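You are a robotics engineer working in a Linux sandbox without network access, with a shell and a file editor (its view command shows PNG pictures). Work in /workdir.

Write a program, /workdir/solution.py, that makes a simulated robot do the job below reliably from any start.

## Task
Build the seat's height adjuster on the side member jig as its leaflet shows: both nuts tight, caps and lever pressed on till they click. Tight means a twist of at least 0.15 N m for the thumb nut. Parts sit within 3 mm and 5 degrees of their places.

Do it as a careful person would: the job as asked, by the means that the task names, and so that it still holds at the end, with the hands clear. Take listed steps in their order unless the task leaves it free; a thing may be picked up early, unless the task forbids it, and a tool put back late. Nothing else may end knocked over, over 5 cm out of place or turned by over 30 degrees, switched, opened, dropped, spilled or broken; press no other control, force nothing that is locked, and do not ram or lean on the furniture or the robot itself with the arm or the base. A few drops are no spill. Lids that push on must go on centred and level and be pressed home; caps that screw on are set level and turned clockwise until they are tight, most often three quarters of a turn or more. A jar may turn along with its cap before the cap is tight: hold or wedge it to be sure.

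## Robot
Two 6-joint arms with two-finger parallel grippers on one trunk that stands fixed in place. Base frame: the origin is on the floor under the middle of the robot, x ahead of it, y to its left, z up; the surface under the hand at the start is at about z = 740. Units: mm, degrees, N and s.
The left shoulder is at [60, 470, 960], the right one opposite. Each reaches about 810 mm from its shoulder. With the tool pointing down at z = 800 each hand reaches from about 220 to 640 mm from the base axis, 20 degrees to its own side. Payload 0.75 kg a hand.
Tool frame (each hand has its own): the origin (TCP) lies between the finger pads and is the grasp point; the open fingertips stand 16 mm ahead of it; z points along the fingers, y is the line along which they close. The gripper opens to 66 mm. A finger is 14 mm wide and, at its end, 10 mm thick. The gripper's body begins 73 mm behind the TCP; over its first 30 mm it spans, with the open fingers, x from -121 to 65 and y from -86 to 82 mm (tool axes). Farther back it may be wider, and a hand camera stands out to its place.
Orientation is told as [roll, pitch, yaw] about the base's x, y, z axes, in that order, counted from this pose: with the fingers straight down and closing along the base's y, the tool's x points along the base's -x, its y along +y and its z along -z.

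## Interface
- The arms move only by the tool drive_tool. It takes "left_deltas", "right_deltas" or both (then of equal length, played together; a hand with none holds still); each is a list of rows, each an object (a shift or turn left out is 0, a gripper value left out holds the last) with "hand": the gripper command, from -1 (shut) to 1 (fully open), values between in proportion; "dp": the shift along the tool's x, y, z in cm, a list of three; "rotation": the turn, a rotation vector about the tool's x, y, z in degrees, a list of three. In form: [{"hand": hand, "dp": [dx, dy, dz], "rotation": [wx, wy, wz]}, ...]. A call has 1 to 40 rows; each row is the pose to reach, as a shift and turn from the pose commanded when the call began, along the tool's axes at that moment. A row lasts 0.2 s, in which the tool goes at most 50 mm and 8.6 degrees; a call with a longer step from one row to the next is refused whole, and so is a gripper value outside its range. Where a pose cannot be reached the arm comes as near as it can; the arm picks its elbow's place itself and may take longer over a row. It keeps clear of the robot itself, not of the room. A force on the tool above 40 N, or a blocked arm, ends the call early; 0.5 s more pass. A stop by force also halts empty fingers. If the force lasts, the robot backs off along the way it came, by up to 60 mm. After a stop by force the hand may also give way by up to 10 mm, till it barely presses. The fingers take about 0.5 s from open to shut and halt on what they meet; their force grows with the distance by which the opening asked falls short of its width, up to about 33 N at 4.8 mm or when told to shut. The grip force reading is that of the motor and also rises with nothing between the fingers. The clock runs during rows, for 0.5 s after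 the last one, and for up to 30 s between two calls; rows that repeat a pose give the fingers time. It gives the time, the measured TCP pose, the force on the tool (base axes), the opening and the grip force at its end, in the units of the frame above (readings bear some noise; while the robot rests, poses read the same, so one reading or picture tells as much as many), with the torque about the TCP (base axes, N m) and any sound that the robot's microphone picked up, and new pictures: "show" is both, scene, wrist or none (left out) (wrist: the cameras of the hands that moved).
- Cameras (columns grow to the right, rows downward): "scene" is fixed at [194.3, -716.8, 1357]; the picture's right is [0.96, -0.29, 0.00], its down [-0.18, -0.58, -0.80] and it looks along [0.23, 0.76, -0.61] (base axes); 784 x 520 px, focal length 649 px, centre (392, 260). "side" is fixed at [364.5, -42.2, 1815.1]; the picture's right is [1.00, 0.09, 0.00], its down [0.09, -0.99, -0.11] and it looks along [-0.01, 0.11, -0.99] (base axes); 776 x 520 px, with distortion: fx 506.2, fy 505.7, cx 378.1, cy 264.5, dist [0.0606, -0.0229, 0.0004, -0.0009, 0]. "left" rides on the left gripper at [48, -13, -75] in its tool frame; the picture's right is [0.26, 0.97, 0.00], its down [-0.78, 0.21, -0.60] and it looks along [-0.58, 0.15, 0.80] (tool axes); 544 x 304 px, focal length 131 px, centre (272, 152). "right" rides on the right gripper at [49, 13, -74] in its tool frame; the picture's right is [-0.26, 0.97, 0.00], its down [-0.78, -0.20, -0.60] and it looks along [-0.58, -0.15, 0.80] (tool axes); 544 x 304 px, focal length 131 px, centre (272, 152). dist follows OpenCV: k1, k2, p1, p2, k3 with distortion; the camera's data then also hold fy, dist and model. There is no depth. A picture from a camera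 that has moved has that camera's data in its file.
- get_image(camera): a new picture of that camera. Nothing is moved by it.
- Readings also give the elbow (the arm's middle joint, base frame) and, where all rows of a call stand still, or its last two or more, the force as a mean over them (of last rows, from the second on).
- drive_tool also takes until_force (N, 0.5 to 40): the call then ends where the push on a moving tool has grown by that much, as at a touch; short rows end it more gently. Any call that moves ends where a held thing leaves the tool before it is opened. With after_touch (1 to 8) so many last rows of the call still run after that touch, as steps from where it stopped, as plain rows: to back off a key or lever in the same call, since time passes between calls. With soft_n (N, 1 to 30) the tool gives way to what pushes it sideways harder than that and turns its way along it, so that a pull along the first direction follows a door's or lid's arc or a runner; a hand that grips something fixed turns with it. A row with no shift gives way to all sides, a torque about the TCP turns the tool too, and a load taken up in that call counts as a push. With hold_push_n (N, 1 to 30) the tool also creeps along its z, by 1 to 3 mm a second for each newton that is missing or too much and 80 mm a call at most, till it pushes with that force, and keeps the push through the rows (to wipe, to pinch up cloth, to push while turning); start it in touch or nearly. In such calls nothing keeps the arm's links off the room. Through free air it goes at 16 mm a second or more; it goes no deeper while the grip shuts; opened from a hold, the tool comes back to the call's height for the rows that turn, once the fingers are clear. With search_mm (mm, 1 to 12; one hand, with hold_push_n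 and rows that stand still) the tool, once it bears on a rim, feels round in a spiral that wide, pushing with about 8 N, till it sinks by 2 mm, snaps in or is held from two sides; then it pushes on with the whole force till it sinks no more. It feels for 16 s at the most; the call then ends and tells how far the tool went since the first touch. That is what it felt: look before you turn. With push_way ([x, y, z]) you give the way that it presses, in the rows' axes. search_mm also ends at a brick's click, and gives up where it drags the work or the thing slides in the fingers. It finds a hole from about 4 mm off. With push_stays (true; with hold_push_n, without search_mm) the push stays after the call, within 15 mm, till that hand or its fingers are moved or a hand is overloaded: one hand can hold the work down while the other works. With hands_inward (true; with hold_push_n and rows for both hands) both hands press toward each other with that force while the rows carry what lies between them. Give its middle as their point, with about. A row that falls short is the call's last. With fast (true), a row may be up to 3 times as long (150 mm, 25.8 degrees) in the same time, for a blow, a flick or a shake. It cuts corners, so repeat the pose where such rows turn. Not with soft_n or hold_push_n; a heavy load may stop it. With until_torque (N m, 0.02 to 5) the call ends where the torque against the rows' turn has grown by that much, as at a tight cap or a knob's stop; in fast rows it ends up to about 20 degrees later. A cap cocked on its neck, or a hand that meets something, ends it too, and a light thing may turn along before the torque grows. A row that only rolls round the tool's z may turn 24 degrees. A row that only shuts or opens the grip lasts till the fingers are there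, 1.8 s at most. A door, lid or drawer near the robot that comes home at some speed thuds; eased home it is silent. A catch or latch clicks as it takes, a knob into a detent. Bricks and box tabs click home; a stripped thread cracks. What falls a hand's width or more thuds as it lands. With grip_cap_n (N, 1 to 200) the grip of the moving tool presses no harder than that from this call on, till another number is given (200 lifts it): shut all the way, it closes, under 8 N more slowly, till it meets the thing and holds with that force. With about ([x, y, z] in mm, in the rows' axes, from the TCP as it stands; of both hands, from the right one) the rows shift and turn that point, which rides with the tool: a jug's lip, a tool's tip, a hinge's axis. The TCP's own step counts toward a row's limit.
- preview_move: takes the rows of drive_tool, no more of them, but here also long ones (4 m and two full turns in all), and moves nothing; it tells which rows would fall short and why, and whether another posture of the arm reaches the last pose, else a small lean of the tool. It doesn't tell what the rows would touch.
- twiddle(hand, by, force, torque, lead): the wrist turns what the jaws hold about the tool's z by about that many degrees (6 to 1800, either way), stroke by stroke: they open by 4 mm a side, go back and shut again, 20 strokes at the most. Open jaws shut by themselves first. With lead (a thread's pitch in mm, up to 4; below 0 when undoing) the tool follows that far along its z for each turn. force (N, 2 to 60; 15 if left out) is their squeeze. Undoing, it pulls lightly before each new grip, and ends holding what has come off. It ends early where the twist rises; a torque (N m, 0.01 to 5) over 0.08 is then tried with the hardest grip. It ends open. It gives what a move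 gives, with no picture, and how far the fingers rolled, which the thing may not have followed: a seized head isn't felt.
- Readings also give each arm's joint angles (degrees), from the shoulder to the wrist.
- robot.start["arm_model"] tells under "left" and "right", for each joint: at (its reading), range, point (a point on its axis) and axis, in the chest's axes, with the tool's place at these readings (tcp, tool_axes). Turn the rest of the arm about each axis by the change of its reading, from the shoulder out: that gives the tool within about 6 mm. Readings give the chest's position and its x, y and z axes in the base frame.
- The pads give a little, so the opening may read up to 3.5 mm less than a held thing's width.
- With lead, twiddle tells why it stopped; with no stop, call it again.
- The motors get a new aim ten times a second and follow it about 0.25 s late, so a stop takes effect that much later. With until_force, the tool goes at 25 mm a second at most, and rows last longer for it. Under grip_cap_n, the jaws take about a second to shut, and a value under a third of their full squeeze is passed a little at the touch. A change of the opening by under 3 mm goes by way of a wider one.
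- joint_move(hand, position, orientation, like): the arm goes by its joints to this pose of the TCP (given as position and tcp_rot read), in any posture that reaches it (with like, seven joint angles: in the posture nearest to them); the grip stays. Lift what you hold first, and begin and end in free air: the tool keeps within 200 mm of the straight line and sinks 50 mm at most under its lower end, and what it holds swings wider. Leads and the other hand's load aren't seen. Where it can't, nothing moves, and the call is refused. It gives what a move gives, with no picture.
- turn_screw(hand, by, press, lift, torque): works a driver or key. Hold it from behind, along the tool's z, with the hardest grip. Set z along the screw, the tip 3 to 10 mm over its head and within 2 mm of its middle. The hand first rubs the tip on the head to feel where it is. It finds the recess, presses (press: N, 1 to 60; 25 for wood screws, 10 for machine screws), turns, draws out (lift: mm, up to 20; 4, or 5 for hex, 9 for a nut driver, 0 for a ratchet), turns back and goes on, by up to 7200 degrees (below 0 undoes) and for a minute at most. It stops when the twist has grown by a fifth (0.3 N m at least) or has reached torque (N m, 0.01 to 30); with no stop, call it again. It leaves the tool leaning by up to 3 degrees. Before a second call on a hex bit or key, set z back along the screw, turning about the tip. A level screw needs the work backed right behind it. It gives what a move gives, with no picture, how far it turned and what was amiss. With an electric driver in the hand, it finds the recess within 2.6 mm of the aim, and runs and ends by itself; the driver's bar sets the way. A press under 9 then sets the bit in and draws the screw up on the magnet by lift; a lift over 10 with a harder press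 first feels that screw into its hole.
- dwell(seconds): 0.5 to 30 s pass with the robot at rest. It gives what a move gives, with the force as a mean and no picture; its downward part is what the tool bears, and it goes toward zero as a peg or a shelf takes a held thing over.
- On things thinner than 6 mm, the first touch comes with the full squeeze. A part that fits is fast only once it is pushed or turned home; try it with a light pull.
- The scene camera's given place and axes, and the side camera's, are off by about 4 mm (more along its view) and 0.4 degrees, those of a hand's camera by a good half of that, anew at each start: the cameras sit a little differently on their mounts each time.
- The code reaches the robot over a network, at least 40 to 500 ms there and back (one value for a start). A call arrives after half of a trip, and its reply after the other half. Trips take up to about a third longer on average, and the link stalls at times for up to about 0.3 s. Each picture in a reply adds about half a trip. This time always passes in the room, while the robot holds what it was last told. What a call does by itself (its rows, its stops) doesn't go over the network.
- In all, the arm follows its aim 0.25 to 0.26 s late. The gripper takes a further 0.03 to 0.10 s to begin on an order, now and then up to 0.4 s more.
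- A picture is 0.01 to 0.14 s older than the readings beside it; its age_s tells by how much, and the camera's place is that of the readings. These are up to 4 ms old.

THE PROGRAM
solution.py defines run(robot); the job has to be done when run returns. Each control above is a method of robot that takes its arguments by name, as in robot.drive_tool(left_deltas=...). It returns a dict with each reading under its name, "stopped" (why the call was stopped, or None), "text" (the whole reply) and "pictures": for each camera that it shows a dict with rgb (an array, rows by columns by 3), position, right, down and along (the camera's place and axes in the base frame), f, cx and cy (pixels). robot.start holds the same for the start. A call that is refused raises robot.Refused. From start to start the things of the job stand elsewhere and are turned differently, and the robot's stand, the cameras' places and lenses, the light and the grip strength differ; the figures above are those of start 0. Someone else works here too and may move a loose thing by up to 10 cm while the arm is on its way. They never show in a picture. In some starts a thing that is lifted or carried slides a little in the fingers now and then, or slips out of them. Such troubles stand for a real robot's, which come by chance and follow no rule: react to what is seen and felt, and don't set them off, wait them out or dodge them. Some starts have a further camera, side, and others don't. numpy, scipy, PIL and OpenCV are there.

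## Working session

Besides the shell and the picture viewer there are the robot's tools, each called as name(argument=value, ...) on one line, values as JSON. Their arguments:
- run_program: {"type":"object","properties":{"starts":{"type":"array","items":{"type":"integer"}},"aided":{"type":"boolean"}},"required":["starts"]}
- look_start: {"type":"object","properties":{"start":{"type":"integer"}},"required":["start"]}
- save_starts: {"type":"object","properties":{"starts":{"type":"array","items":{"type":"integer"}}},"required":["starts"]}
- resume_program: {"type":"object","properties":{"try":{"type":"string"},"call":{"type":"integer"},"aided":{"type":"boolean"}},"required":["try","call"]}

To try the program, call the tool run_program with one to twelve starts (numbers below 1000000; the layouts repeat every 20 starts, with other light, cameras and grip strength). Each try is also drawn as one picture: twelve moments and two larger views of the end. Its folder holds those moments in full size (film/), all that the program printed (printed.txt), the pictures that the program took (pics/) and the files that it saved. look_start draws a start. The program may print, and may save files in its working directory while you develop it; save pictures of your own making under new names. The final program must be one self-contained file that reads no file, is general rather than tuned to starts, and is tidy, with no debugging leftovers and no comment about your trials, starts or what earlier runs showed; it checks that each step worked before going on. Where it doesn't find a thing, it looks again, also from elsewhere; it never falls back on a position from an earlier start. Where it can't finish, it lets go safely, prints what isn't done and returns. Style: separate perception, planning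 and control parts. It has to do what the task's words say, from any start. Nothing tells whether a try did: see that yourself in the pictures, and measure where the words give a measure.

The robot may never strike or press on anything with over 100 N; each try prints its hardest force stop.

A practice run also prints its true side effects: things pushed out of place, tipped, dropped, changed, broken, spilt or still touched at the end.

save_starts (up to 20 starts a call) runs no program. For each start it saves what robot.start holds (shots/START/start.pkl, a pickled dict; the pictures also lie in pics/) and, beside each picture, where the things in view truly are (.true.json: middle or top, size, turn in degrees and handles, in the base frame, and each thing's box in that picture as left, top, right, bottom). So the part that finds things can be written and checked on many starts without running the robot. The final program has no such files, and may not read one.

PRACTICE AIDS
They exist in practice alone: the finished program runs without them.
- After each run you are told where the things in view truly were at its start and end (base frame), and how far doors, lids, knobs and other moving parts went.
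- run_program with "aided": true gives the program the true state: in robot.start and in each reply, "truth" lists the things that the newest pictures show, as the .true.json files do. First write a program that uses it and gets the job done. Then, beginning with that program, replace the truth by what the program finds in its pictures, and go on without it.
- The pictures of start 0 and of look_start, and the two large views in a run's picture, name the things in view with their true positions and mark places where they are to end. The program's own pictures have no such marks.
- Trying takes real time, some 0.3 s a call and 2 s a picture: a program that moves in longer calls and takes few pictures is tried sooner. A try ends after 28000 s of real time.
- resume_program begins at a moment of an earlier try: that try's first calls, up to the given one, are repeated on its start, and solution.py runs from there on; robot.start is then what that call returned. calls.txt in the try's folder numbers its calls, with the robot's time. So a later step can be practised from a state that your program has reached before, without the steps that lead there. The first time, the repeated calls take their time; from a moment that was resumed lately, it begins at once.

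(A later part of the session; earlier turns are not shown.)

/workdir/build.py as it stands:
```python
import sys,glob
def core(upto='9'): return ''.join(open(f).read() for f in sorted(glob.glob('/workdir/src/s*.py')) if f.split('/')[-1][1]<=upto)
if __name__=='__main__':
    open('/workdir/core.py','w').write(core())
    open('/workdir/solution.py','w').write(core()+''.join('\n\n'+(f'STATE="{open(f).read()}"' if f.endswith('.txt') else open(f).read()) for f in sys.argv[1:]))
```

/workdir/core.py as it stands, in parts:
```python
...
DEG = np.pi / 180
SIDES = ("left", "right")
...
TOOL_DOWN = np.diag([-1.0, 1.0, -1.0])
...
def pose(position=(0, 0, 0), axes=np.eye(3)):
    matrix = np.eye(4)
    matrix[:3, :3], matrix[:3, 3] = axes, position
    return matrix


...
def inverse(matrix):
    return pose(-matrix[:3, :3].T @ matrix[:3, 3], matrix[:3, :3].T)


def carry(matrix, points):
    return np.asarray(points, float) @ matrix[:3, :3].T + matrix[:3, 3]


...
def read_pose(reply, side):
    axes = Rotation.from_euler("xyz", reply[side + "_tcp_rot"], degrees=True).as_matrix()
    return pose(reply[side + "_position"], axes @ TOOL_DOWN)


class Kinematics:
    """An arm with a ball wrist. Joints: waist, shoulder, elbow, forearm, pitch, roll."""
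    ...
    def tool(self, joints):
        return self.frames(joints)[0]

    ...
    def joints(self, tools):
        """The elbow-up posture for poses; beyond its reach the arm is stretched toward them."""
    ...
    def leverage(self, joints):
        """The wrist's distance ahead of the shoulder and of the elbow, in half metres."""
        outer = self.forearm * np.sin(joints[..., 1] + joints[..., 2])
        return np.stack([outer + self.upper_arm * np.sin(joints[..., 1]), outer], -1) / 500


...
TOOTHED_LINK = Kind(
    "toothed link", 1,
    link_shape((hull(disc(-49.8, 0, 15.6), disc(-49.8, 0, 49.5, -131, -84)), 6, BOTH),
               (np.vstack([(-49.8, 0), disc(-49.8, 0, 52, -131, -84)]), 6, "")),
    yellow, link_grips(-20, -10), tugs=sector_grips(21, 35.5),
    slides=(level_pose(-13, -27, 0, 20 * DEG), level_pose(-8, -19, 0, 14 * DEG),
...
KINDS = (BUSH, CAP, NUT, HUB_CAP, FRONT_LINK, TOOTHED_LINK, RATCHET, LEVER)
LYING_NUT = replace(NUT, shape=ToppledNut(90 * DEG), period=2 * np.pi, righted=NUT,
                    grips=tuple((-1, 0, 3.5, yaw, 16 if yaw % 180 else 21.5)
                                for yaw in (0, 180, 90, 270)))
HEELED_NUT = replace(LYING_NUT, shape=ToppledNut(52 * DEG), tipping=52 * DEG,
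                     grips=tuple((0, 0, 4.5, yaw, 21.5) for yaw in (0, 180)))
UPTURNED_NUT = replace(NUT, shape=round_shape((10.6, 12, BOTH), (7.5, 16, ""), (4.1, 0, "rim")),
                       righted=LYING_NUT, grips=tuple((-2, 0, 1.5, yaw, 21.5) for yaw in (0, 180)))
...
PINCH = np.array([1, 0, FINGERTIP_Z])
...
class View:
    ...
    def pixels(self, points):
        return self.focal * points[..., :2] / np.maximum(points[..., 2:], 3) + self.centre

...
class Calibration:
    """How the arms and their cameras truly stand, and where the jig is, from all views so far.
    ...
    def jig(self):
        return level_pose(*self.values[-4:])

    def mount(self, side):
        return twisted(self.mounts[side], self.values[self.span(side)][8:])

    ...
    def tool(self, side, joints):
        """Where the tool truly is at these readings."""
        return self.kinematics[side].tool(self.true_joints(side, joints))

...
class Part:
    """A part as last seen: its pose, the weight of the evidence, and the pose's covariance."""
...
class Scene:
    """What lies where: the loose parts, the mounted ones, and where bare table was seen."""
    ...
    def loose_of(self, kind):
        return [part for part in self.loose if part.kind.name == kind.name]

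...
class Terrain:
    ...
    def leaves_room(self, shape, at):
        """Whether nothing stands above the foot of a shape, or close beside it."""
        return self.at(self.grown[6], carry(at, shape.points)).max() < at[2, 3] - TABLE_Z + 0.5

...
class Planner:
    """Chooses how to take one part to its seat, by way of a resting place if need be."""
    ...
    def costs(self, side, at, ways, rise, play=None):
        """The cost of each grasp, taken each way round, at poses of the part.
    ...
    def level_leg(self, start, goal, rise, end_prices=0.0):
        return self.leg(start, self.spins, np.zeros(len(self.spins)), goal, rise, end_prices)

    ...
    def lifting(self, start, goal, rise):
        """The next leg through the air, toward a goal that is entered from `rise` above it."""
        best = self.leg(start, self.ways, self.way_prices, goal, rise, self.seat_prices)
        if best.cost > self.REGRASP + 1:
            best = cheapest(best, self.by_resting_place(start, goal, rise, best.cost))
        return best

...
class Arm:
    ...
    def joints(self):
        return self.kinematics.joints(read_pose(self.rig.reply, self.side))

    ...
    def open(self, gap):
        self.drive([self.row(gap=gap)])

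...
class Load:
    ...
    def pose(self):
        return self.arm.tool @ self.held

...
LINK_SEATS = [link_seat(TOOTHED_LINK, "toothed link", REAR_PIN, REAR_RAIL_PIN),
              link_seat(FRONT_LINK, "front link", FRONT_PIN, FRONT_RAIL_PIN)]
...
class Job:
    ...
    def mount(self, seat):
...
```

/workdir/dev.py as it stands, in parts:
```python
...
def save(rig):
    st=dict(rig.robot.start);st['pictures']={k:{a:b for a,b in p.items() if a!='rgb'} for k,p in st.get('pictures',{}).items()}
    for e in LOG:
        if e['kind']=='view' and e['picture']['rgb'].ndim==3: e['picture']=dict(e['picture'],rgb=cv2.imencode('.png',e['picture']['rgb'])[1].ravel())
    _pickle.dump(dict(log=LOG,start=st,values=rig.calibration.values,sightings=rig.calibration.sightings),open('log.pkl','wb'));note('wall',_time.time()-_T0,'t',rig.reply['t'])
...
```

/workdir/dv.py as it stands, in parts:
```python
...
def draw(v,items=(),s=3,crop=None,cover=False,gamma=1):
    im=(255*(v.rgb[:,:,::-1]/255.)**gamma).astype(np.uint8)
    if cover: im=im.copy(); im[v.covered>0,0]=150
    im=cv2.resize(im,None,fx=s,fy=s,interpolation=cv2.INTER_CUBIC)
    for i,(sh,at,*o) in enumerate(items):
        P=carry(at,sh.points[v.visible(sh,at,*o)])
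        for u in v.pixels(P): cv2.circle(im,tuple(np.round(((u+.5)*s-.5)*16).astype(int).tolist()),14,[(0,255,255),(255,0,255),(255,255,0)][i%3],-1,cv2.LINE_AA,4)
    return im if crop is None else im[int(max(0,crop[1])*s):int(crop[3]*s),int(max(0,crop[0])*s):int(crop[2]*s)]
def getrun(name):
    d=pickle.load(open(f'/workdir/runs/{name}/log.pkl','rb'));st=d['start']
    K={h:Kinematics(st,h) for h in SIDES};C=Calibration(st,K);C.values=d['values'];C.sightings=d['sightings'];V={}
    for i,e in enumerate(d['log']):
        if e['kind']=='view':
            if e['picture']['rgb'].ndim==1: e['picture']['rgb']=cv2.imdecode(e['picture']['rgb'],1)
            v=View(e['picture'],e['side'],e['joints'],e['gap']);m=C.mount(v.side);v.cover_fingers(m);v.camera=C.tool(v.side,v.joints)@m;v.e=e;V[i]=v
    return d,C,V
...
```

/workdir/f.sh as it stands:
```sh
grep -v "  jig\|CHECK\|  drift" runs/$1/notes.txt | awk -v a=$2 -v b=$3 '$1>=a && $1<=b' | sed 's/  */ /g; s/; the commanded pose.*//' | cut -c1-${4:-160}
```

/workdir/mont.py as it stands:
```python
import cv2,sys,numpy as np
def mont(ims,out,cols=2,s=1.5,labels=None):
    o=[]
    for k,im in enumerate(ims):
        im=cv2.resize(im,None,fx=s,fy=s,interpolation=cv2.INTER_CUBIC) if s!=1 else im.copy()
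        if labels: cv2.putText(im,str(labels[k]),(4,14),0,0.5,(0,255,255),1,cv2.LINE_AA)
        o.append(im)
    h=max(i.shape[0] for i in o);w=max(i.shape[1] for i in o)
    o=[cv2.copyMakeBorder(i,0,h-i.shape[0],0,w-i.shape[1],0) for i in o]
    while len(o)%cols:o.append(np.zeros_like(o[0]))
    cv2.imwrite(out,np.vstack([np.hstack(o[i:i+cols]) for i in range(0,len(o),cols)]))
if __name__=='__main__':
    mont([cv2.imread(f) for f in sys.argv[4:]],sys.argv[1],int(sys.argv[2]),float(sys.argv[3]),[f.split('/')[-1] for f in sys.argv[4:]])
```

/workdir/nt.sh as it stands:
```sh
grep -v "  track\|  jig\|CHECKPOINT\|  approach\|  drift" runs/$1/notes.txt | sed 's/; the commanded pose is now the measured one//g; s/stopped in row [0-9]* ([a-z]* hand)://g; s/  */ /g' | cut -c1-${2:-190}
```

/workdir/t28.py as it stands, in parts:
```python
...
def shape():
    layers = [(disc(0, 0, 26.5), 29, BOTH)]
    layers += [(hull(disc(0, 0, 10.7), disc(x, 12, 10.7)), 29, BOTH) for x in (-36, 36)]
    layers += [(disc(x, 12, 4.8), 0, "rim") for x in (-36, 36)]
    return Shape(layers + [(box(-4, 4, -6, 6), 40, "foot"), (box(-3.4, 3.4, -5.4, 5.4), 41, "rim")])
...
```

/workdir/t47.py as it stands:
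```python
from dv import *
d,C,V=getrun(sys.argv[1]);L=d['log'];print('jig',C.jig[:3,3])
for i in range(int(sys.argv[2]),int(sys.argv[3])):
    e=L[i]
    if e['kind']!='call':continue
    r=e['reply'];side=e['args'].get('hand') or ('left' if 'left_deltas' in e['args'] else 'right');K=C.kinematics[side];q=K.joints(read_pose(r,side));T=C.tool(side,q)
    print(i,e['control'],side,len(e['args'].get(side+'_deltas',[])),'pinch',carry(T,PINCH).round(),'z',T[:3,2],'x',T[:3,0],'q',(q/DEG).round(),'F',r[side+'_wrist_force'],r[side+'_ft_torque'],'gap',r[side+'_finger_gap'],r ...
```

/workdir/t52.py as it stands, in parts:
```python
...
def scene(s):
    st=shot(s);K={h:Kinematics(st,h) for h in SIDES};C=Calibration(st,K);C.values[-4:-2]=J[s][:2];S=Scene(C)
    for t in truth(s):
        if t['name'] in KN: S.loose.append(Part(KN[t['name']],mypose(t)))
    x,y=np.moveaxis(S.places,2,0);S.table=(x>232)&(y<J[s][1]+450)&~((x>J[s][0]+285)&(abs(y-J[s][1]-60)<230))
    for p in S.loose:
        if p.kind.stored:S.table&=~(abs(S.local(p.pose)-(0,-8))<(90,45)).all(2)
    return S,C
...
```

View /workdir/v/a.png

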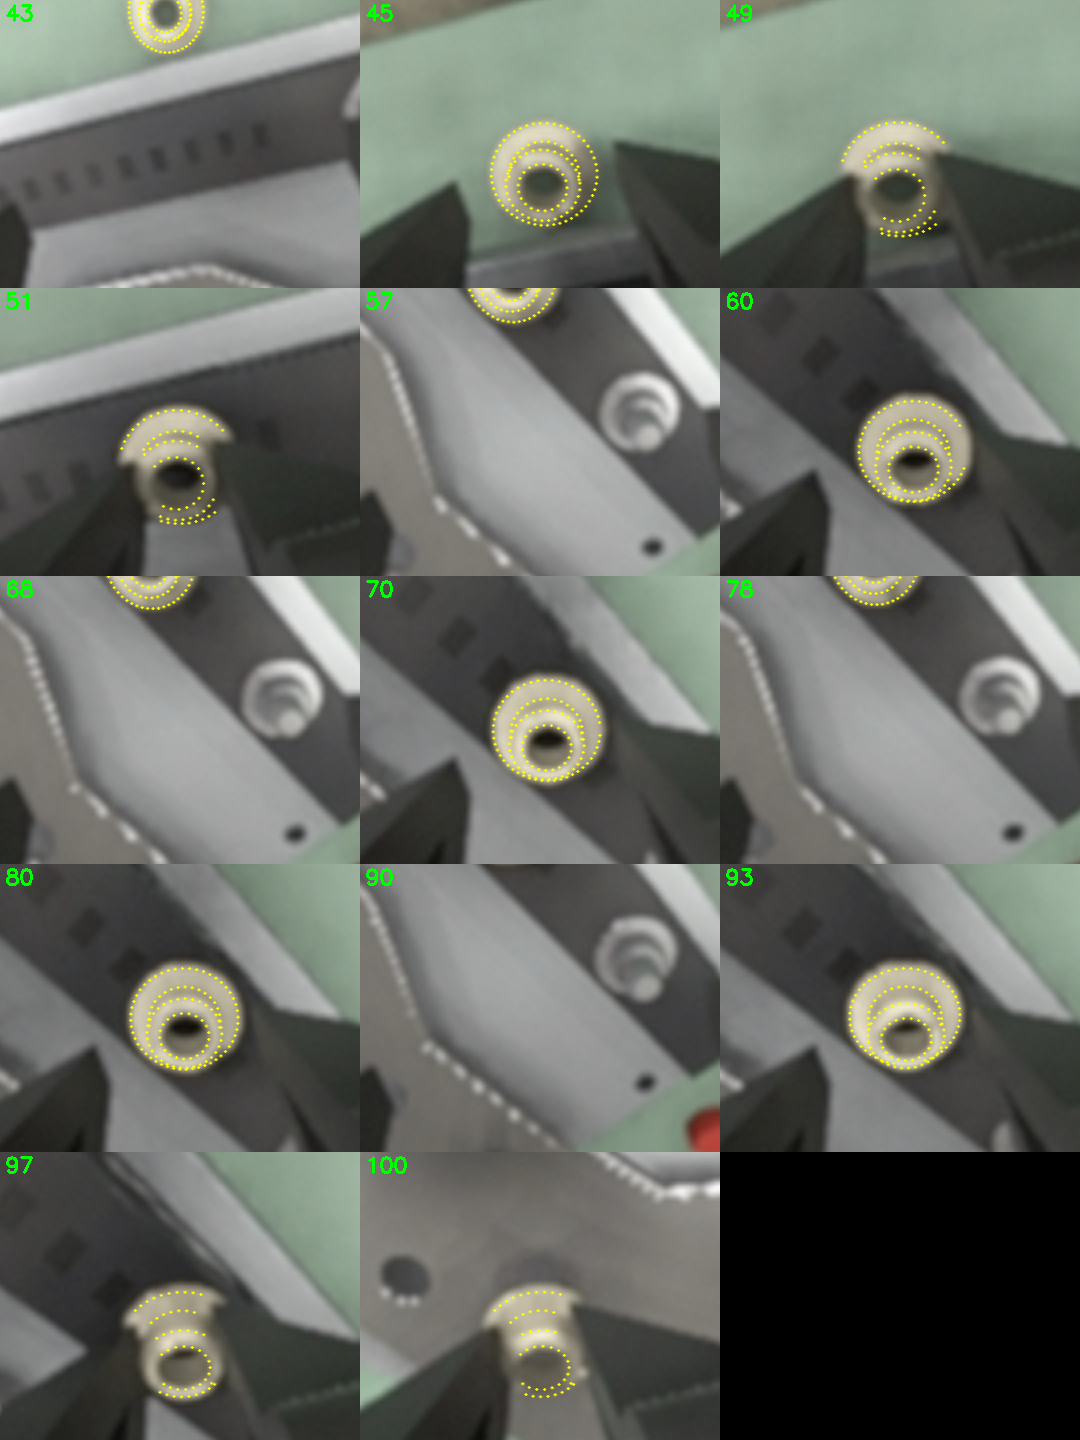

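```bash
cd /workdir && cat > t55.py <<'EOF'
from dv import *
import glob
rows=[]
for f in sorted(sum([glob.glob(g) for g in sys.argv[1:]],[])):
    d=pickle.load(open(f+'/log.pkl','rb'));st=d['start'];K={h:Kinematics(st,h) for h in SIDES};L=[e for e in d['log'] if e['kind']=='call'];o=[]
    for a,b,c in zip(L,L[1:],L[2:]):
        if a['control']=='joint_move' and b['control']=='joint_move' and c['control']=='drive_tool' and 'grip_cap_n' in c['args']:
            h=b['args']['hand'];k=K[h]
            if b['reply'][h+'_finger_gap']<c['reply'][h+'_finger_gap']+5: continue
            q0,q1=[k.joints(read_pose(e['reply'],h)) for e in(b,c)]
            cmd=k.joints(pose(b['args']['position'],Rotation.from_euler('xyz',b['args']['orientation'],degrees=True).as_matrix()@TOOL_DOWN))
            load=k.leverage(q0)[0];droop=np.array([0,.2-1.65*load,-.35,0,0,0]);band=np.array([.16,.45+.75*load,.4,.12,.16,.19])
            lean=((cmd-q0)/DEG-droop)/band;dz=(carry(k.tool(q1),PINCH)-carry(k.tool(q0),PINCH))
            rows.append(np.r_[dz,lean[1:3],(q1-q0)[1:3]/DEG,load,c['args']['grip_cap_n'],c['reply']['t']-b['reply']['t']]);o.append(dz[2])
    print(f[5:],np.round(o,1))
R=np.array(rows);print(len(R),R.mean(0),R.std(0))
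for cap in(9,200):
  for lo,hi in((-9,.5),(.5,.8),(.8,1),(1,1.2),(1.2,1.5),(1.5,9)):
    m=(R[:,3]>lo)&(R[:,3]<=hi)&(R[:,8]==cap)
    if m.any():print(cap,lo,hi,m.sum(),'dz',R[m,2].mean().round(2),R[m,2].std().round(2),R[m,2].min().round(2),'dq',R[m,5:7].mean(0),'lean e',R[m,4].mean().round(2),'load',R[m,7].mean().round(2),'dt',R[m,9].mean().round(2))
np.save('creep.npy',R)
EOF
python3 t55.py 'runs/034*' 'runs/036*'
```

```text
034_start400 [-0.5 -0.7 -1.4 -0.9 -0.6 -0.4 -0.6 -0.6 -1.1 -0.5 -0.5 -1.  -1.6 -3.1 -0.2 -1.  -1.3 -2.1]
034_start401 [-2.2 -1.8 -0.3 -1.3 -0.6 -1.1 -1.4 -0.7 -0.8 -0.8 -4.8 -2.6 -0.6 -0.9 -0.4 -3. ]
034_start403 [-1.2  0.5 -1.4 -1.2 -0.1  0.5]
034_start404 [-1.1 -1.7 -1.9 -1.5 -1.4 -1.2  0.2 -1.4 -0.3 -0.1 -3.1 -3.2 -1.3 -3.2 -0.1 -1.6 -1.7 -1.3 -0.7]
034_start406 [-1.4 -1.3 -1.5 -0.2]
034_start407 [-1.9 -1.5 -0.7  0.1 -1.5 -1.2 -0.3 -2.3 -1.3 -0.7 -1.6 -0.1 -4.5  0.1 -2.1 -0.3 -1.1 -1.7]
034_start408 [-2.3 -1.  -1.7 -2.  -0.3 -1.9 -1.7 -0.8 -0.9  0.2 -1.1 -2.6 -1.2 -0.4  0.1]
034_start411 [-0.5 -2.  -2.  -0.4 -0.7 -0.3 -1.8 -2.1 -0.7 -1.2  0.  -0.6 -0.1 -2.3 -3.8 -0.2 -0.4  0.2]
034_start413 [-1.8 -0.4 -0.8 -0.2 -0.5 -1.3 -0.4 -2.1 -1.1 -1.  -1.5 -1.6  0.  -1.1 -0.4 -0.8 -0.3]
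034_start415 [-2.2 -1.4  0.3  0.1 -0.8 -1.5 -0.5]
034_start416 [-0.5 -1.1 -0.5 -0.9 -0.9 -2.4  0.2 -3.3 -2.2 -0.5  0.4 -1.1 -0.1 -0.4]
034_start419 [-2.3 -1.6 -0.1 -0.2  0.  -0.5 -1.6 -1.3 -2.  -1.8 -2.2 -0.4 -1.6 -2.3 -0.5 -1.1]
036_start401 [-2.2 -1.5 -0.3 -1.3 -0.4 -0.9]
036_start403 [-1.5 -0.9 -2.1  0.1 -1.  -1.6 -0.8]
036_start406 [-0.7 -0.1 -0.1 -0.3 -0.4]
036_start410 [-1.  -2.5 -1.2 -1.1 -1.  -0.4]
036_start412 [-0.7 -2.  -1.7 -2.5 -2.3 -1.8 -1.8 -2.5 -1.5]
036_start414 [-1.2 -0.3 -2.1  0.1 -1.  -0.3]
036_start415 [-1.8 -1.6 -1.2 -0.3 -0.6 -1.1 -2.8]
036_start416 [-0.7 -0.2 -0.6 -0.2 -0.4 -0.4 -1.6 -1.3 -0.9  0.  -0.6 -0.2]
036_start418 [-1.4 -0.1]
036_start419 [-1.  -2.1 -0.8  0.1  0.1 -1.  -1.  -0.6]
236 [ 0.03 -0.03 -1.09  0.98  0.39  0.14  0.    0.96 93.17  1.66] [ 0.84  0.78  0.89  0.1   0.86  0.11  0.2   0.18 94.83  0.46]
9 0.5 0.8 6 dz -0.51 0.62 -1.79 dq [0.04 0.03] lean e 0.67 load 0.72 dt 2.07
9 0.8 1 83 dz -1.21 0.87 -4.82 dq [0.13 0.08] lean e 0.7 load 0.84 dt 1.98
9 1 1.2 42 dz -1.92 0.74 -3.8 dq [ 0.26 -0.04] lean e 0.29 load 0.89 dt 2.01
9 1.2 1.5 1 dz -4.54 0.0 -4.54 dq [ 0.58 -0.38] lean e -0.71 load 1.15 dt 2.3
200 0.8 1 52 dz -0.5 0.48 -1.6 dq [0.05 0.02] lean e 0.38 load 1.09 dt 1.23
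200 1 1.2 49 dz -0.82 0.64 -2.8 dq [ 0.13 -0.09] lean e -0.03 load 1.1 dt 1.25
200 1.2 1.5 3 dz -1.03 0.13 -1.2 dq [ 0.14 -0.05] lean e 0.04 load 1.11 dt 1.17
```

```bash
cd /workdir && sh nt.sh 036_start412 150 | grep -v " entry\| in \| miss " | sed -n '12,60p'; sh nt.sh 036_start412 150 | grep " miss " | awk '{print $1,$3,$4,$5,$(NF-2),$(NF-1),$NF}' | tr '\n' ';' | cut -c1-1500
```

```text
101 SLID? 0.71 0.5 0.72 [-4.56 0.72 4.07 -0.32 7.03 0.03]
213 TROUBLE the bush on the rear pivot would not go on 365.8
213 route [ 404. -224. 62.] [ 415. -202. 58.]
219 bush on the rear pivot right cost 1.21 tilt 12.0 False [ 412.17 -203.98 766. ] w 16.0 False 
221 TROUBLE the pivot bush is not where it was 379.5
225 SEATED bush on the rear pivot True 0.45 [ 0.82 -1.16 2.13] 1.27 387.7
227 SEATED bush on the rear pivot True 0.15 [0.99 0.06 0.43] 0.67 390.6
237 bush on the rear pivot right cost 0.72 tilt 8.0 False [ 414.75 -200.05 766.12] w 16.0 False 
245 TROUBLE the fingers missed the pivot bush 441.4
247 bush on the rear pivot right cost 2.09 tilt 9.0 False [ 414.97 -200.23 765.97] w 16.0 False 
256 route [ 416. -201. 58.] [ 408. -212. 62.] [ 397. -230. 67.]
259 SLID? 0.76 0.59 0.73 [-3.85 0.73 4.61 0.49 1.92 0. ]
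377 TROUBLE the bush on the rear pivot would not go on 609.4
377 route [ 405. -223. 62.] [ 416. -202. 58.]
381 SLID? 0.73 0.55 0.71 [-3.26 0.16 0.95 0.17 21.86 -1.38]
386 bush on the rear pivot right cost 1.97 tilt 8.0 False [ 415.87 -201.47 766. ] w 16.0 False 
389 TROUBLE the pivot bush is not where it was 646.7
393 SEATED bush on the rear pivot True 0.48 [ 0.11 -0.4 8.46] 0.46 655.4
395 SEATED bush on the rear pivot True 0.25 [-0.25 -0.68 14.35] 0.97 658.4
406 bush on the rear pivot right cost 0.72 tilt 8.0 False [ 419.08 -202.38 766.12] w 16.0 False 
414 TROUBLE the fingers missed the pivot bush 709.6
416 bush on the rear pivot right cost 2.09 tilt 9.0 False [ 419.16 -202.52 765.95] w 16.0 False 
424 route [ 419. -202. 59.] [ 411. -213. 63.] [ 397. -230. 68.]
427 SLID? 0.79 0.58 0.77 [-3.69 0.95 4.1 -0.12 1.98 -0. ]
433 SLID? 0.77 0.59 0.76 [-0.97 0.16 0.52 0.09 6.43 0.01]
548 TROUBLE the bush on the rear pivot would not go on 884.0
548 route [ 409. -220. 62.] [ 417. -202. 58.]
554 bush on the rear pivot right cost 1.03 tilt 9.0 False [ 412.85 -203.68 766. ] w 16.0 False 
556 TROUBLE the pivot bush is not where it was 898.4
560 SEATED bush on the rear pivot True 0.46 [-0.43 -0.61 10.47] 0.4 906.7
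562 SEATED bush on the rear pivot True 0.23 [-0.26 -0.03 8.62] 0.1 909.7
562 GAVE UP the bush on the rear pivot was given up
562 wall 1846.02 t 909.7
101 [-4.59 1.05 30.69 5.05 0.8 16.27];111 [ 5.74 -1.6 4.82 0.71 15.96];117 [ 7.05 -0.6 4.73 0.66 15.77];133 [ 5.98 0.15 4.76 0.71 15.65];147 [ 8.79 -0.41 4.71 0.61 15.65];163 [ 5.95 1.71 4.71 0.57 15.68];171 [ 7.59 -0.93 4.81 0.7 15.62];189 [ 8.39 -1.28 5.01 0.9 15.66];201 [ 3. -0.97 5.05 0.97 15.62];259 [-4.45 -0.23 31.9 4.44 0.85 15.59];279 [ 6.42 -0.5 4.57 1.02 15.48];289 [ 4.52 0.48 4.71 1. 15.39];301 [ 5.38 0.46 4.85 1.05 15.35];313 [ 7.51 0.4 4.95 1.07 15.25];325 [ 6.71 0.09 5.05 1.09 15.11];337 [ 8.34 -2.26 1.14 15. ];349 [ 7.15 -1.39 5.43 1.02 14.97];363 [ 1.78 1.11 5.51 1.01 14.88];427 [-4.68 -1.31 32.07 4.68 0.85 16.53];433 [ 5.06 -1.86 5.54 1.01 15.85];439 [ 2.09 0.13 1.15 15.3 ];457 [ 5.01 -1.48 6.03 1.18 14.89];469 [ 9.87 -1.26 1.27 14.7 ];487 [ 6.62 -0.52 6.31 1.37 14.57];503 [ 8.73 -0.31 6.31 1.37 14.44];519 [ 8.79 -0.97 6.42 1.42 14.33];534 [ 5.81 -1.07 6.54 1.58 14.35];
```

```bash
cd /workdir && cat > t56.py <<'EOF'
from dv import *
d,C,V=getrun(sys.argv[1]);ims=[]
for i in map(int,sys.argv[2:]):
    v=V[i];u=v.pixels(carry(inverse(C.mount(v.side)),np.array([[0,0,20.]])))[0];r=26
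    its=[((KINDS+(LYING_NUT,UPTURNED_NUT,HEELED_NUT))[k].shape,at) for k,at in v.e.get('parts',[])][-1:]
    a=np.vstack([draw(v,x,7,(int(u[0])-r,int(u[1])-r,int(u[0])+r,int(u[1])+r-6),gamma=1).copy() for x in((),its)]);cv2.putText(a,str(i),(5,20),0,.7,(0,255,0),2);ims.append(a)
cv2.imwrite('v/a.png',np.hstack(ims))
EOF
python3 t56.py 036_start412 97 100 110 258
```

```text
(no output)
```

View /workdir/v/a.png

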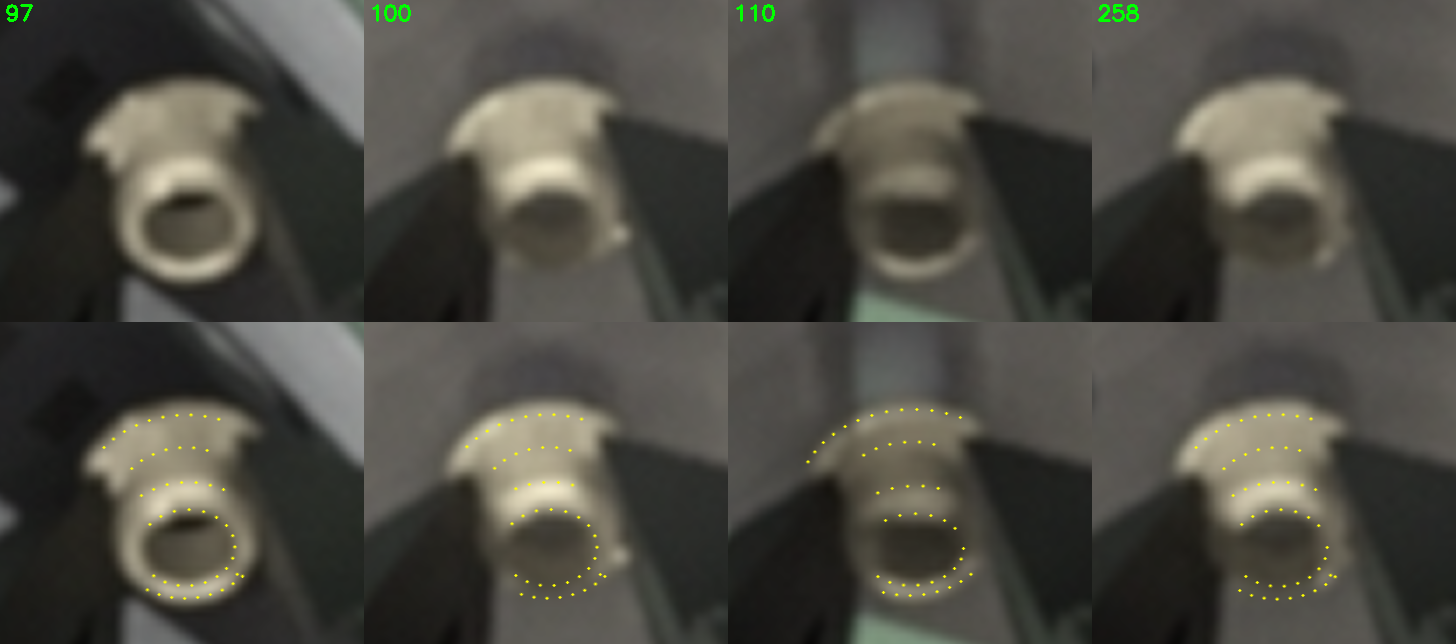

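```bash
cd /workdir && cat > t57.py <<'EOF'
import glob,sys,re
for f in sorted(sum([glob.glob(g) for g in sys.argv[1:]],[])):
    try: L=open(f+'/notes.txt').read().split('\n')
    except: continue
    name=''
    for i,l in enumerate(L):
        if ' cost ' in l: name=l.split(' cost ')[0].split(' ',1)[1];tilt=l.split('tilt ')[1].split()[0]
        if 'SLID?' in l:
            n=[float(x) for x in re.findall(r'-?\d+\.?\d*',l)];acc=n[3]>max(n[2]+.12,.5)
            ins=0
            for m in L[i+1:]:
                if ' cost ' in m or 'SEATED' in m: break
                ins+=' in [' in m
            if acc: print(f[5:],int(n[0]),name[:14],tilt,n[1:4],n[4:],'tries',ins)
EOF
python3 t57.py 'runs/029*' 'runs/03[0-6]*' | cut -c1-150
```

```text
029_start308 63 bush on the re 15.0 [0.9, 0.6, 0.8] [3.91, -0.38, -3.18, -0.72, -6.64, -0.07] tries 1
029_start309 127 front link lef 24.0 [0.84, 0.59, 0.81] [-0.02, -0.03, -3.95, 0.19, -5.61, -0.29] tries 1
029_start315 103 bush on the fr 0.0 [0.88, 0.68, 0.82] [-1.13, -0.67, 1.49, -0.19, 2.33, 0.01] tries 1
029_start315 150 toothed link l 30.0 [0.77, 0.49, 0.87] [0.86, 4.21, -5.87, -3.61, 2.77, 0.39] tries 0
029_start319 506 lever right 8.0 [0.72, 0.49, 0.8] [-1.36, -0.06, 5.45, 0.17, 7.49, 0.18] tries 3
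029_start319 521 lever right 8.0 [0.8, 0.41, 0.76] [-0.98, 0.07, 5.39, 0.33, 7.65, 0.02] tries 2
029_start319 532 lever right 8.0 [0.76, 0.51, 0.74] [0.45, -0.54, 7.79, 0.06, 8.43, 0.39] tries 1
029_start321 494 lever right 18.0 [0.45, 0.4, 0.72] [2.32, -0.52, -2.6, -0.17, -0.85, -0.09] tries 0
034_start400 504 nut on the nea 9.0 [1.0, 0.39, 1.0] [-1.43, -0.44, -3.16, -0.33, -3.17, -0.0] tries 1
034_start400 635 hub cap right 18.0 [0.91, 0.51, 0.97] [-2.64, 0.08, -1.35, 0.3, 1.38, 0.0] tries 2
034_start404 356 cap on the fro 18.0 [0.88, 0.64, 0.77] [-0.69, -0.45, 1.58, -1.29, -6.82, -0.23] tries 1
034_start408 104 toothed link l 12.0 [0.94, 0.74, 0.95] [0.06, -1.06, -2.3, -4.26, 1.14, -0.35] tries 0
034_start411 138 toothed link l 7.74 [0.95, 0.43, 0.99] [-1.46, -0.48, -7.71, -6.27, 2.66, 1.66] tries 0
034_start413 78 bush on the fr 8.0 [0.94, 0.73, 0.9] [-1.8, -0.89, 4.83, -1.31, 2.16, -0.0] tries 1
035_start406 65  3.0 [0.84, 0.38, 0.61] [0.8, 5.07, -6.23, -23.2, 4.08, 0.12] tries 0
036_start403 61 bush on the re 3.0 [0.84, 0.41, 0.87] [-1.54, -0.4, -0.99, -1.45, -1.25, 0.0] tries 0
036_start412 101 bush on the re 9.0 [0.71, 0.5, 0.72] [-4.56, 0.72, 4.07, -0.32, 7.03, 0.03] tries 9
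036_start412 259 bush on the re 9.0 [0.76, 0.59, 0.73] [-3.85, 0.73, 4.61, 0.49, 1.92, 0.0] tries 9
036_start412 381 bush on the re 9.0 [0.73, 0.55, 0.71] [-3.26, 0.16, 0.95, 0.17, 21.86, -1.38] tries 0
036_start412 427 bush on the re 9.0 [0.79, 0.58, 0.77] [-3.69, 0.95, 4.1, -0.12, 1.98, -0.0] tries 9
036_start412 433 bush on the re 9.0 [0.77, 0.59, 0.76] [-0.97, 0.16, 0.52, 0.09, 6.43, 0.01] tries 8
```

```bash
cd /workdir && cat > t58.py <<'EOF'
from dv import *
import base64,zlib
ALL=KINDS+(LYING_NUT,UPTURNED_NUT,HEELED_NUT)
def load(run,ck):
    st=pickle.loads(zlib.decompress(base64.b64decode(open(f'runs/{run}/ck_{ck}.txt').read())));s0=st['start'];s0['pictures']=st['pictures']
    K={h:Kinematics(s0,h) for h in SIDES};C=Calibration(s0,K);C.values,C.covariance=st['values'],st['cov'];S=Scene(C)
    S.loose,S.mounted=[[Part(ALL[k],*r) for k,*r in st[n]] for n in('loose','mounted')]
    S.table,S.pad=[np.unpackbits(st[n]).reshape(S.table.shape[0],-1)>0 for n in('table','pad')]
    return S,C
def tl(T): return int(round(np.degrees(np.arccos(-T[2,2]))))
def show(T,marks=()):
    im=cv2.applyColorMap((T.heights*4).clip(0,255).astype(np.uint8),cv2.COLORMAP_JET);im=cv2.resize(im,None,fx=3,fy=3,interpolation=cv2.INTER_NEAREST)
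    for p in marks: cv2.circle(im,tuple((((p[:2]-T.scene.places[0,0])/2+.5)*3).astype(int).tolist()),1,(255,255,255),-1)
    return im[::-1]
if __name__=='__main__':
    S,C=load(sys.argv[1],2);p=S.loose_of(TOOTHED_LINK)[0];P=Planner(S,p);goal=C.jig@LINK_SEATS[0].pose
    print(C.values[:6]/DEG,C.values[14:20]/DEG,p.pose[:3,3],C.jig[:3,3])
    for sl in(np.eye(4),)+p.kind.slides:
        r=p.pose@sl;T=Planner(S,p,p.kind.tugs)
        print(P.terrain.leaves_room(p.kind.shape,r),'tug',T.level_leg(p.pose,r,15).cost,'free',T.costs('left',r,T.spins,15).min(),'bar',P.costs('left',r,P.ways,15,15).min(),'free',P.costs('left',r,P.ways,15).min(),'lift',P.lifting(r,goal,22.7).cost)
    cv2.imwrite('v/a.png',show(P.terrain,carry(p.pose,p.kind.shape.points))[400:1200])
EOF
python3 t58.py 036_start418; sh f.sh 036_start419 121 140 200; python3 t47.py 036_start419 128 136 | cut -c1-260;  sh f.sh 036_start415 126 200 170
```

```text
[ 0.39 -1.23  0.7  -2.4  -0.25  3.01] [-0.3   0.38 -0.14 -1.23  2.59  0.13] [629.03  67.66 751.91] [416.93   7.25 740.03]
True tug inf free 2.85841650710748 bar inf free 6.279862263340636 lift inf
True tug inf free 2.3386672507953348 bar 4.087718256114635 free 1.892346959609912 lift 24.173835200945536
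True tug inf free 2.4494850099574497 bar 5.396723683768534 free 2.556867347683613 lift 25.07971480639567
True tug inf free 1.919916195594344 bar 6.302778630426789 free 2.9923235493554254 lift 27.85181222600383
True tug inf free 2.0634521482810078 bar inf free 3.640742966236906 lift inf
121 toothed link left cost 12.98 tilt 24.0 True [524.45 7.51 752.2 ] w 22.0 False 
127 track 126 toothed link True 0.94 0.51 [-0.73 -0.67 0.61] [ 0.01 -0.06 1.12] z 12.81 gap 65.7
129 track 128 toothed link True 0.88 0.72 [0.41 0.08 0.02] [ 0.07 0.05 -0. ] z 12.83 gap 37.5
131 approach 0 [-0.34 0.3 -0.62] 0.46
133 track 132 toothed link True 0.91 0.47 [ 0.4 0.06 -0.44] [ 1.1 -0.17 -0.15] z 12.39 gap 21.1
133 route [538. 21. 28.] [513. 9. 42.] [454. -17. 82.] [411. -37. 82.]
134 TROUBLE the left arm was stopped: stopped in row 9 (left hand): the held thing left the tool
139 toothed link left cost 12.8 tilt 24.0 True [524.05 7.96 752.01] w 22.0 False 
jig [369.71 -38.07 740.07]
129 joint_move left 0 pinch [538.  23. 761.] z [ 0.14 -0.38 -0.91] x [-0.32  0.86 -0.4 ] q [-39.  73.  35. -17.  52.  35.] F [-8.4, 8.3, 3.7] [0.18, 0.16, -0.09] gap 37.5 None None
130 joint_move left 0 pinch [538.  21. 755.] z [ 0.14 -0.38 -0.91] x [-0.31  0.86 -0.41] q [-39.  74.  34. -17.  51.  35.] F [-10.2, 7.4, 1.9] [0.08, 0.21, -0.05] gap 37.5 None None
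131 drive_tool left 1 pinch [538.  21. 755.] z [ 0.14 -0.38 -0.91] x [-0.31  0.86 -0.41] q [-39.  74.  34. -17.  51.  35.] F [-13.1, 10.8, 3.5] [-0.32, -0.18, 0.15] gap 21.1 None None
133 drive_tool left 17 pinch [501.   4. 797.] z [ 0.15 -0.38 -0.91] x [-0.36  0.84 -0.41] q [-43.  65.  44. -14.  50.  27.] F [-12.0, 11.1, 2.0] [-0.09, -0.17, 0.09] gap 0.2 stopped in row 9 (left hand): the held thing left the tool;  None
134 drive_tool left 1 pinch [502.   4. 796.] z [ 0.16 -0.38 -0.91] x [-0.36  0.84 -0.41] q [-43.  65.  44. -14.  49.  27.] F [-0.9, 0.3, 2.5] [0.12, 0.22, -0.05] gap 10.0 None None
135 drive_tool left 6 pinch [500.   6. 820.] z [ 0.15 -0.36 -0.92] x [-0.36  0.84 -0.39] q [-43.  63.  42. -14.  53.  25.] F [-1.2, 0.3, -4.6] [-0.16, -0.13, 0.02] gap 10.0 None None
126 toothed link right cost 2.29 tilt 15.0 False [464.77 -63.55 766. ] w 22.0 False 
129 track 128 toothed link True 0.94 0.47 [-1.03 -0.26 0.16] [-0.03 -0.04 -0.57] z 26.16 gap 66.1
131 track 130 toothed link True 0.84 0.52 [ 0.44 -0.45 0.2 ] [-0.04 -0.08 0.26] z 26.36 gap 37.1
133 approach 0 [ 0.32 1.01 -0.11] 1.06
135 track 134 toothed link True 0.84 0.4 [ 0.11 -0.16 0.12] [ 0.27 -0.03 0.42] z 26.48 gap 21.6
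135 route [482. -51. 81.] [441. -71. 81.] [423. -84. 65.]
137 track 136 toothed link True 0.88 0.4 [ 0.05 0.07 -0.49] [0. 0.42 0.2 ] z 53.96 gap 21.6
137 miss [ 2.08 0.14 25.09 0.23 0.17 -0.1 ] held [22. 0.25 14.66]
139 approach 0 [0.8 1.08 2.1 ] 1.39
141 approach 1 [ 0. -0.01 -1.75] 0.12
141 entry [-0. 0.01 21.95]
142 track 141 toothed link True 0.79 0.41 [ 0.03 0.12 -0.3 ] [-0.14 0.11 -0.1 ] z 50.52 gap 21.6
142 miss [ 0.07 -0.02 21.66 -0.2 0.11 -0.21] held [22.1 0.13 14.94]
144 approach 0 [0.1 0.95 1.29] 0.98
146 approach 1 [0.73 0.13 1.16] 0.77
148 approach 2 [-0.36 -0.55 -3.19] 0.81
150 approach 3 [-0.59 0.61 0.83] 1.07
152 approach 4 [ 1.12 -1.3 -1.29] 1.73
154 approach 5 [-0.13 0. -1.56] 0.2
154 entry [ 0.13 -0. 11.76]
156 in [2.49 1.83 6.83] [-2.3 -1.1 13.6]
158 track 157 toothed link True 0.74 0.4 [-0.21 0.03 0.21] [ 0.77 0.25 -0.24] z 38.29 gap 21.6
158 miss [-1.49 0.49 9.93 1.02 0.42 -0.07] held [21.84 0.09 14.79]
160 approach 0 [1.26 0.81 1.45] 1.51
162 approach 1 [-0.05 0.73 1.55] 0.91
164 TROUBLE the right arm was stopped: stopped (right hand): the held thing left the tool
169 SEATED toothed link True 0.69 [-0.7 3.1 4.88] [-0.81 3.49 2.97] 2.81 309.1
171 SEATED toothed link True 0.76 [-1.13 2.25 5.08] [-1.24 2.63 4.06] 4.57 312.1
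171 toothed link right cost 0.25 tilt 0.0 False [405.24 -67.31 771.22] w 22.0 False 
173 track 172 toothed link True 0.82 0.51 [0.51 0.39 0.87] [ 0.51 -0.22 -0.05] z 32.73 gap 66.0
175 track 174 toothed link True 0.73 0.53 [ 0.13 -0.24 1.15] [ 0.14 -0.34 0.15] z 33.86 gap 37.1
177 approach 0 [-0.05 0.04 -0.07] 0.06
179 track 178 toothed link True 0.83 0.39 [-0.27 -0.05 0.76] [ 0.73 -1.45 -0.16] z 34.62 gap 21.8
179 route [421. -82. 58.] [422. -84. 60.]
181 track 180 toothed link True 0.89 0.4 [-0.04 -0.03 0.19] [1.01 0. 0.2 ] z 51.83 gap 21.8
181 miss [-0.23 1.04 23.31 0.97 -0.38 0.34] held [21.49 0.07 13.98]
183 approach 0 [-0.06 -0.13 -1.24] 0.17
183 entry [ 0.06 0.13 21.44]
184 track 183 toothed link True 0.84 0.39 [ 0.15 -0.01 -0.09] [ 0.11 0.73 -0.17] z 49.87 gap 21.8
184 miss [ 0.12 -0.14 21.24 0. 0.83 -0.22] held [21.64 0.07 14.06]
186 approach 0 [-0.78 0.68 1.18] 1.13
188 approach 1 [ 0.86 -0.02 0.82] 0.92
190 approach 2 [-1.63 -2.11 -3.67] 2.68
192 approach 3 [1.15 2.31 2.19] 2.63
194 approach 4 [-0.15 0.14 0.06] 0.27
194 entry [ 0.15 -0.14 10.14]
195 in [-0.77 0.9 3.4 ] [-0.6 -0.2 1.5]
196 down [-0.34 0.96 1.16] [-1.3 -1.4 7.8] False
200 SEATED toothed link True 0.84 [-0.65 1.58 0.65] [-0.24 0.31 0.43] 0.83 346.4
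```

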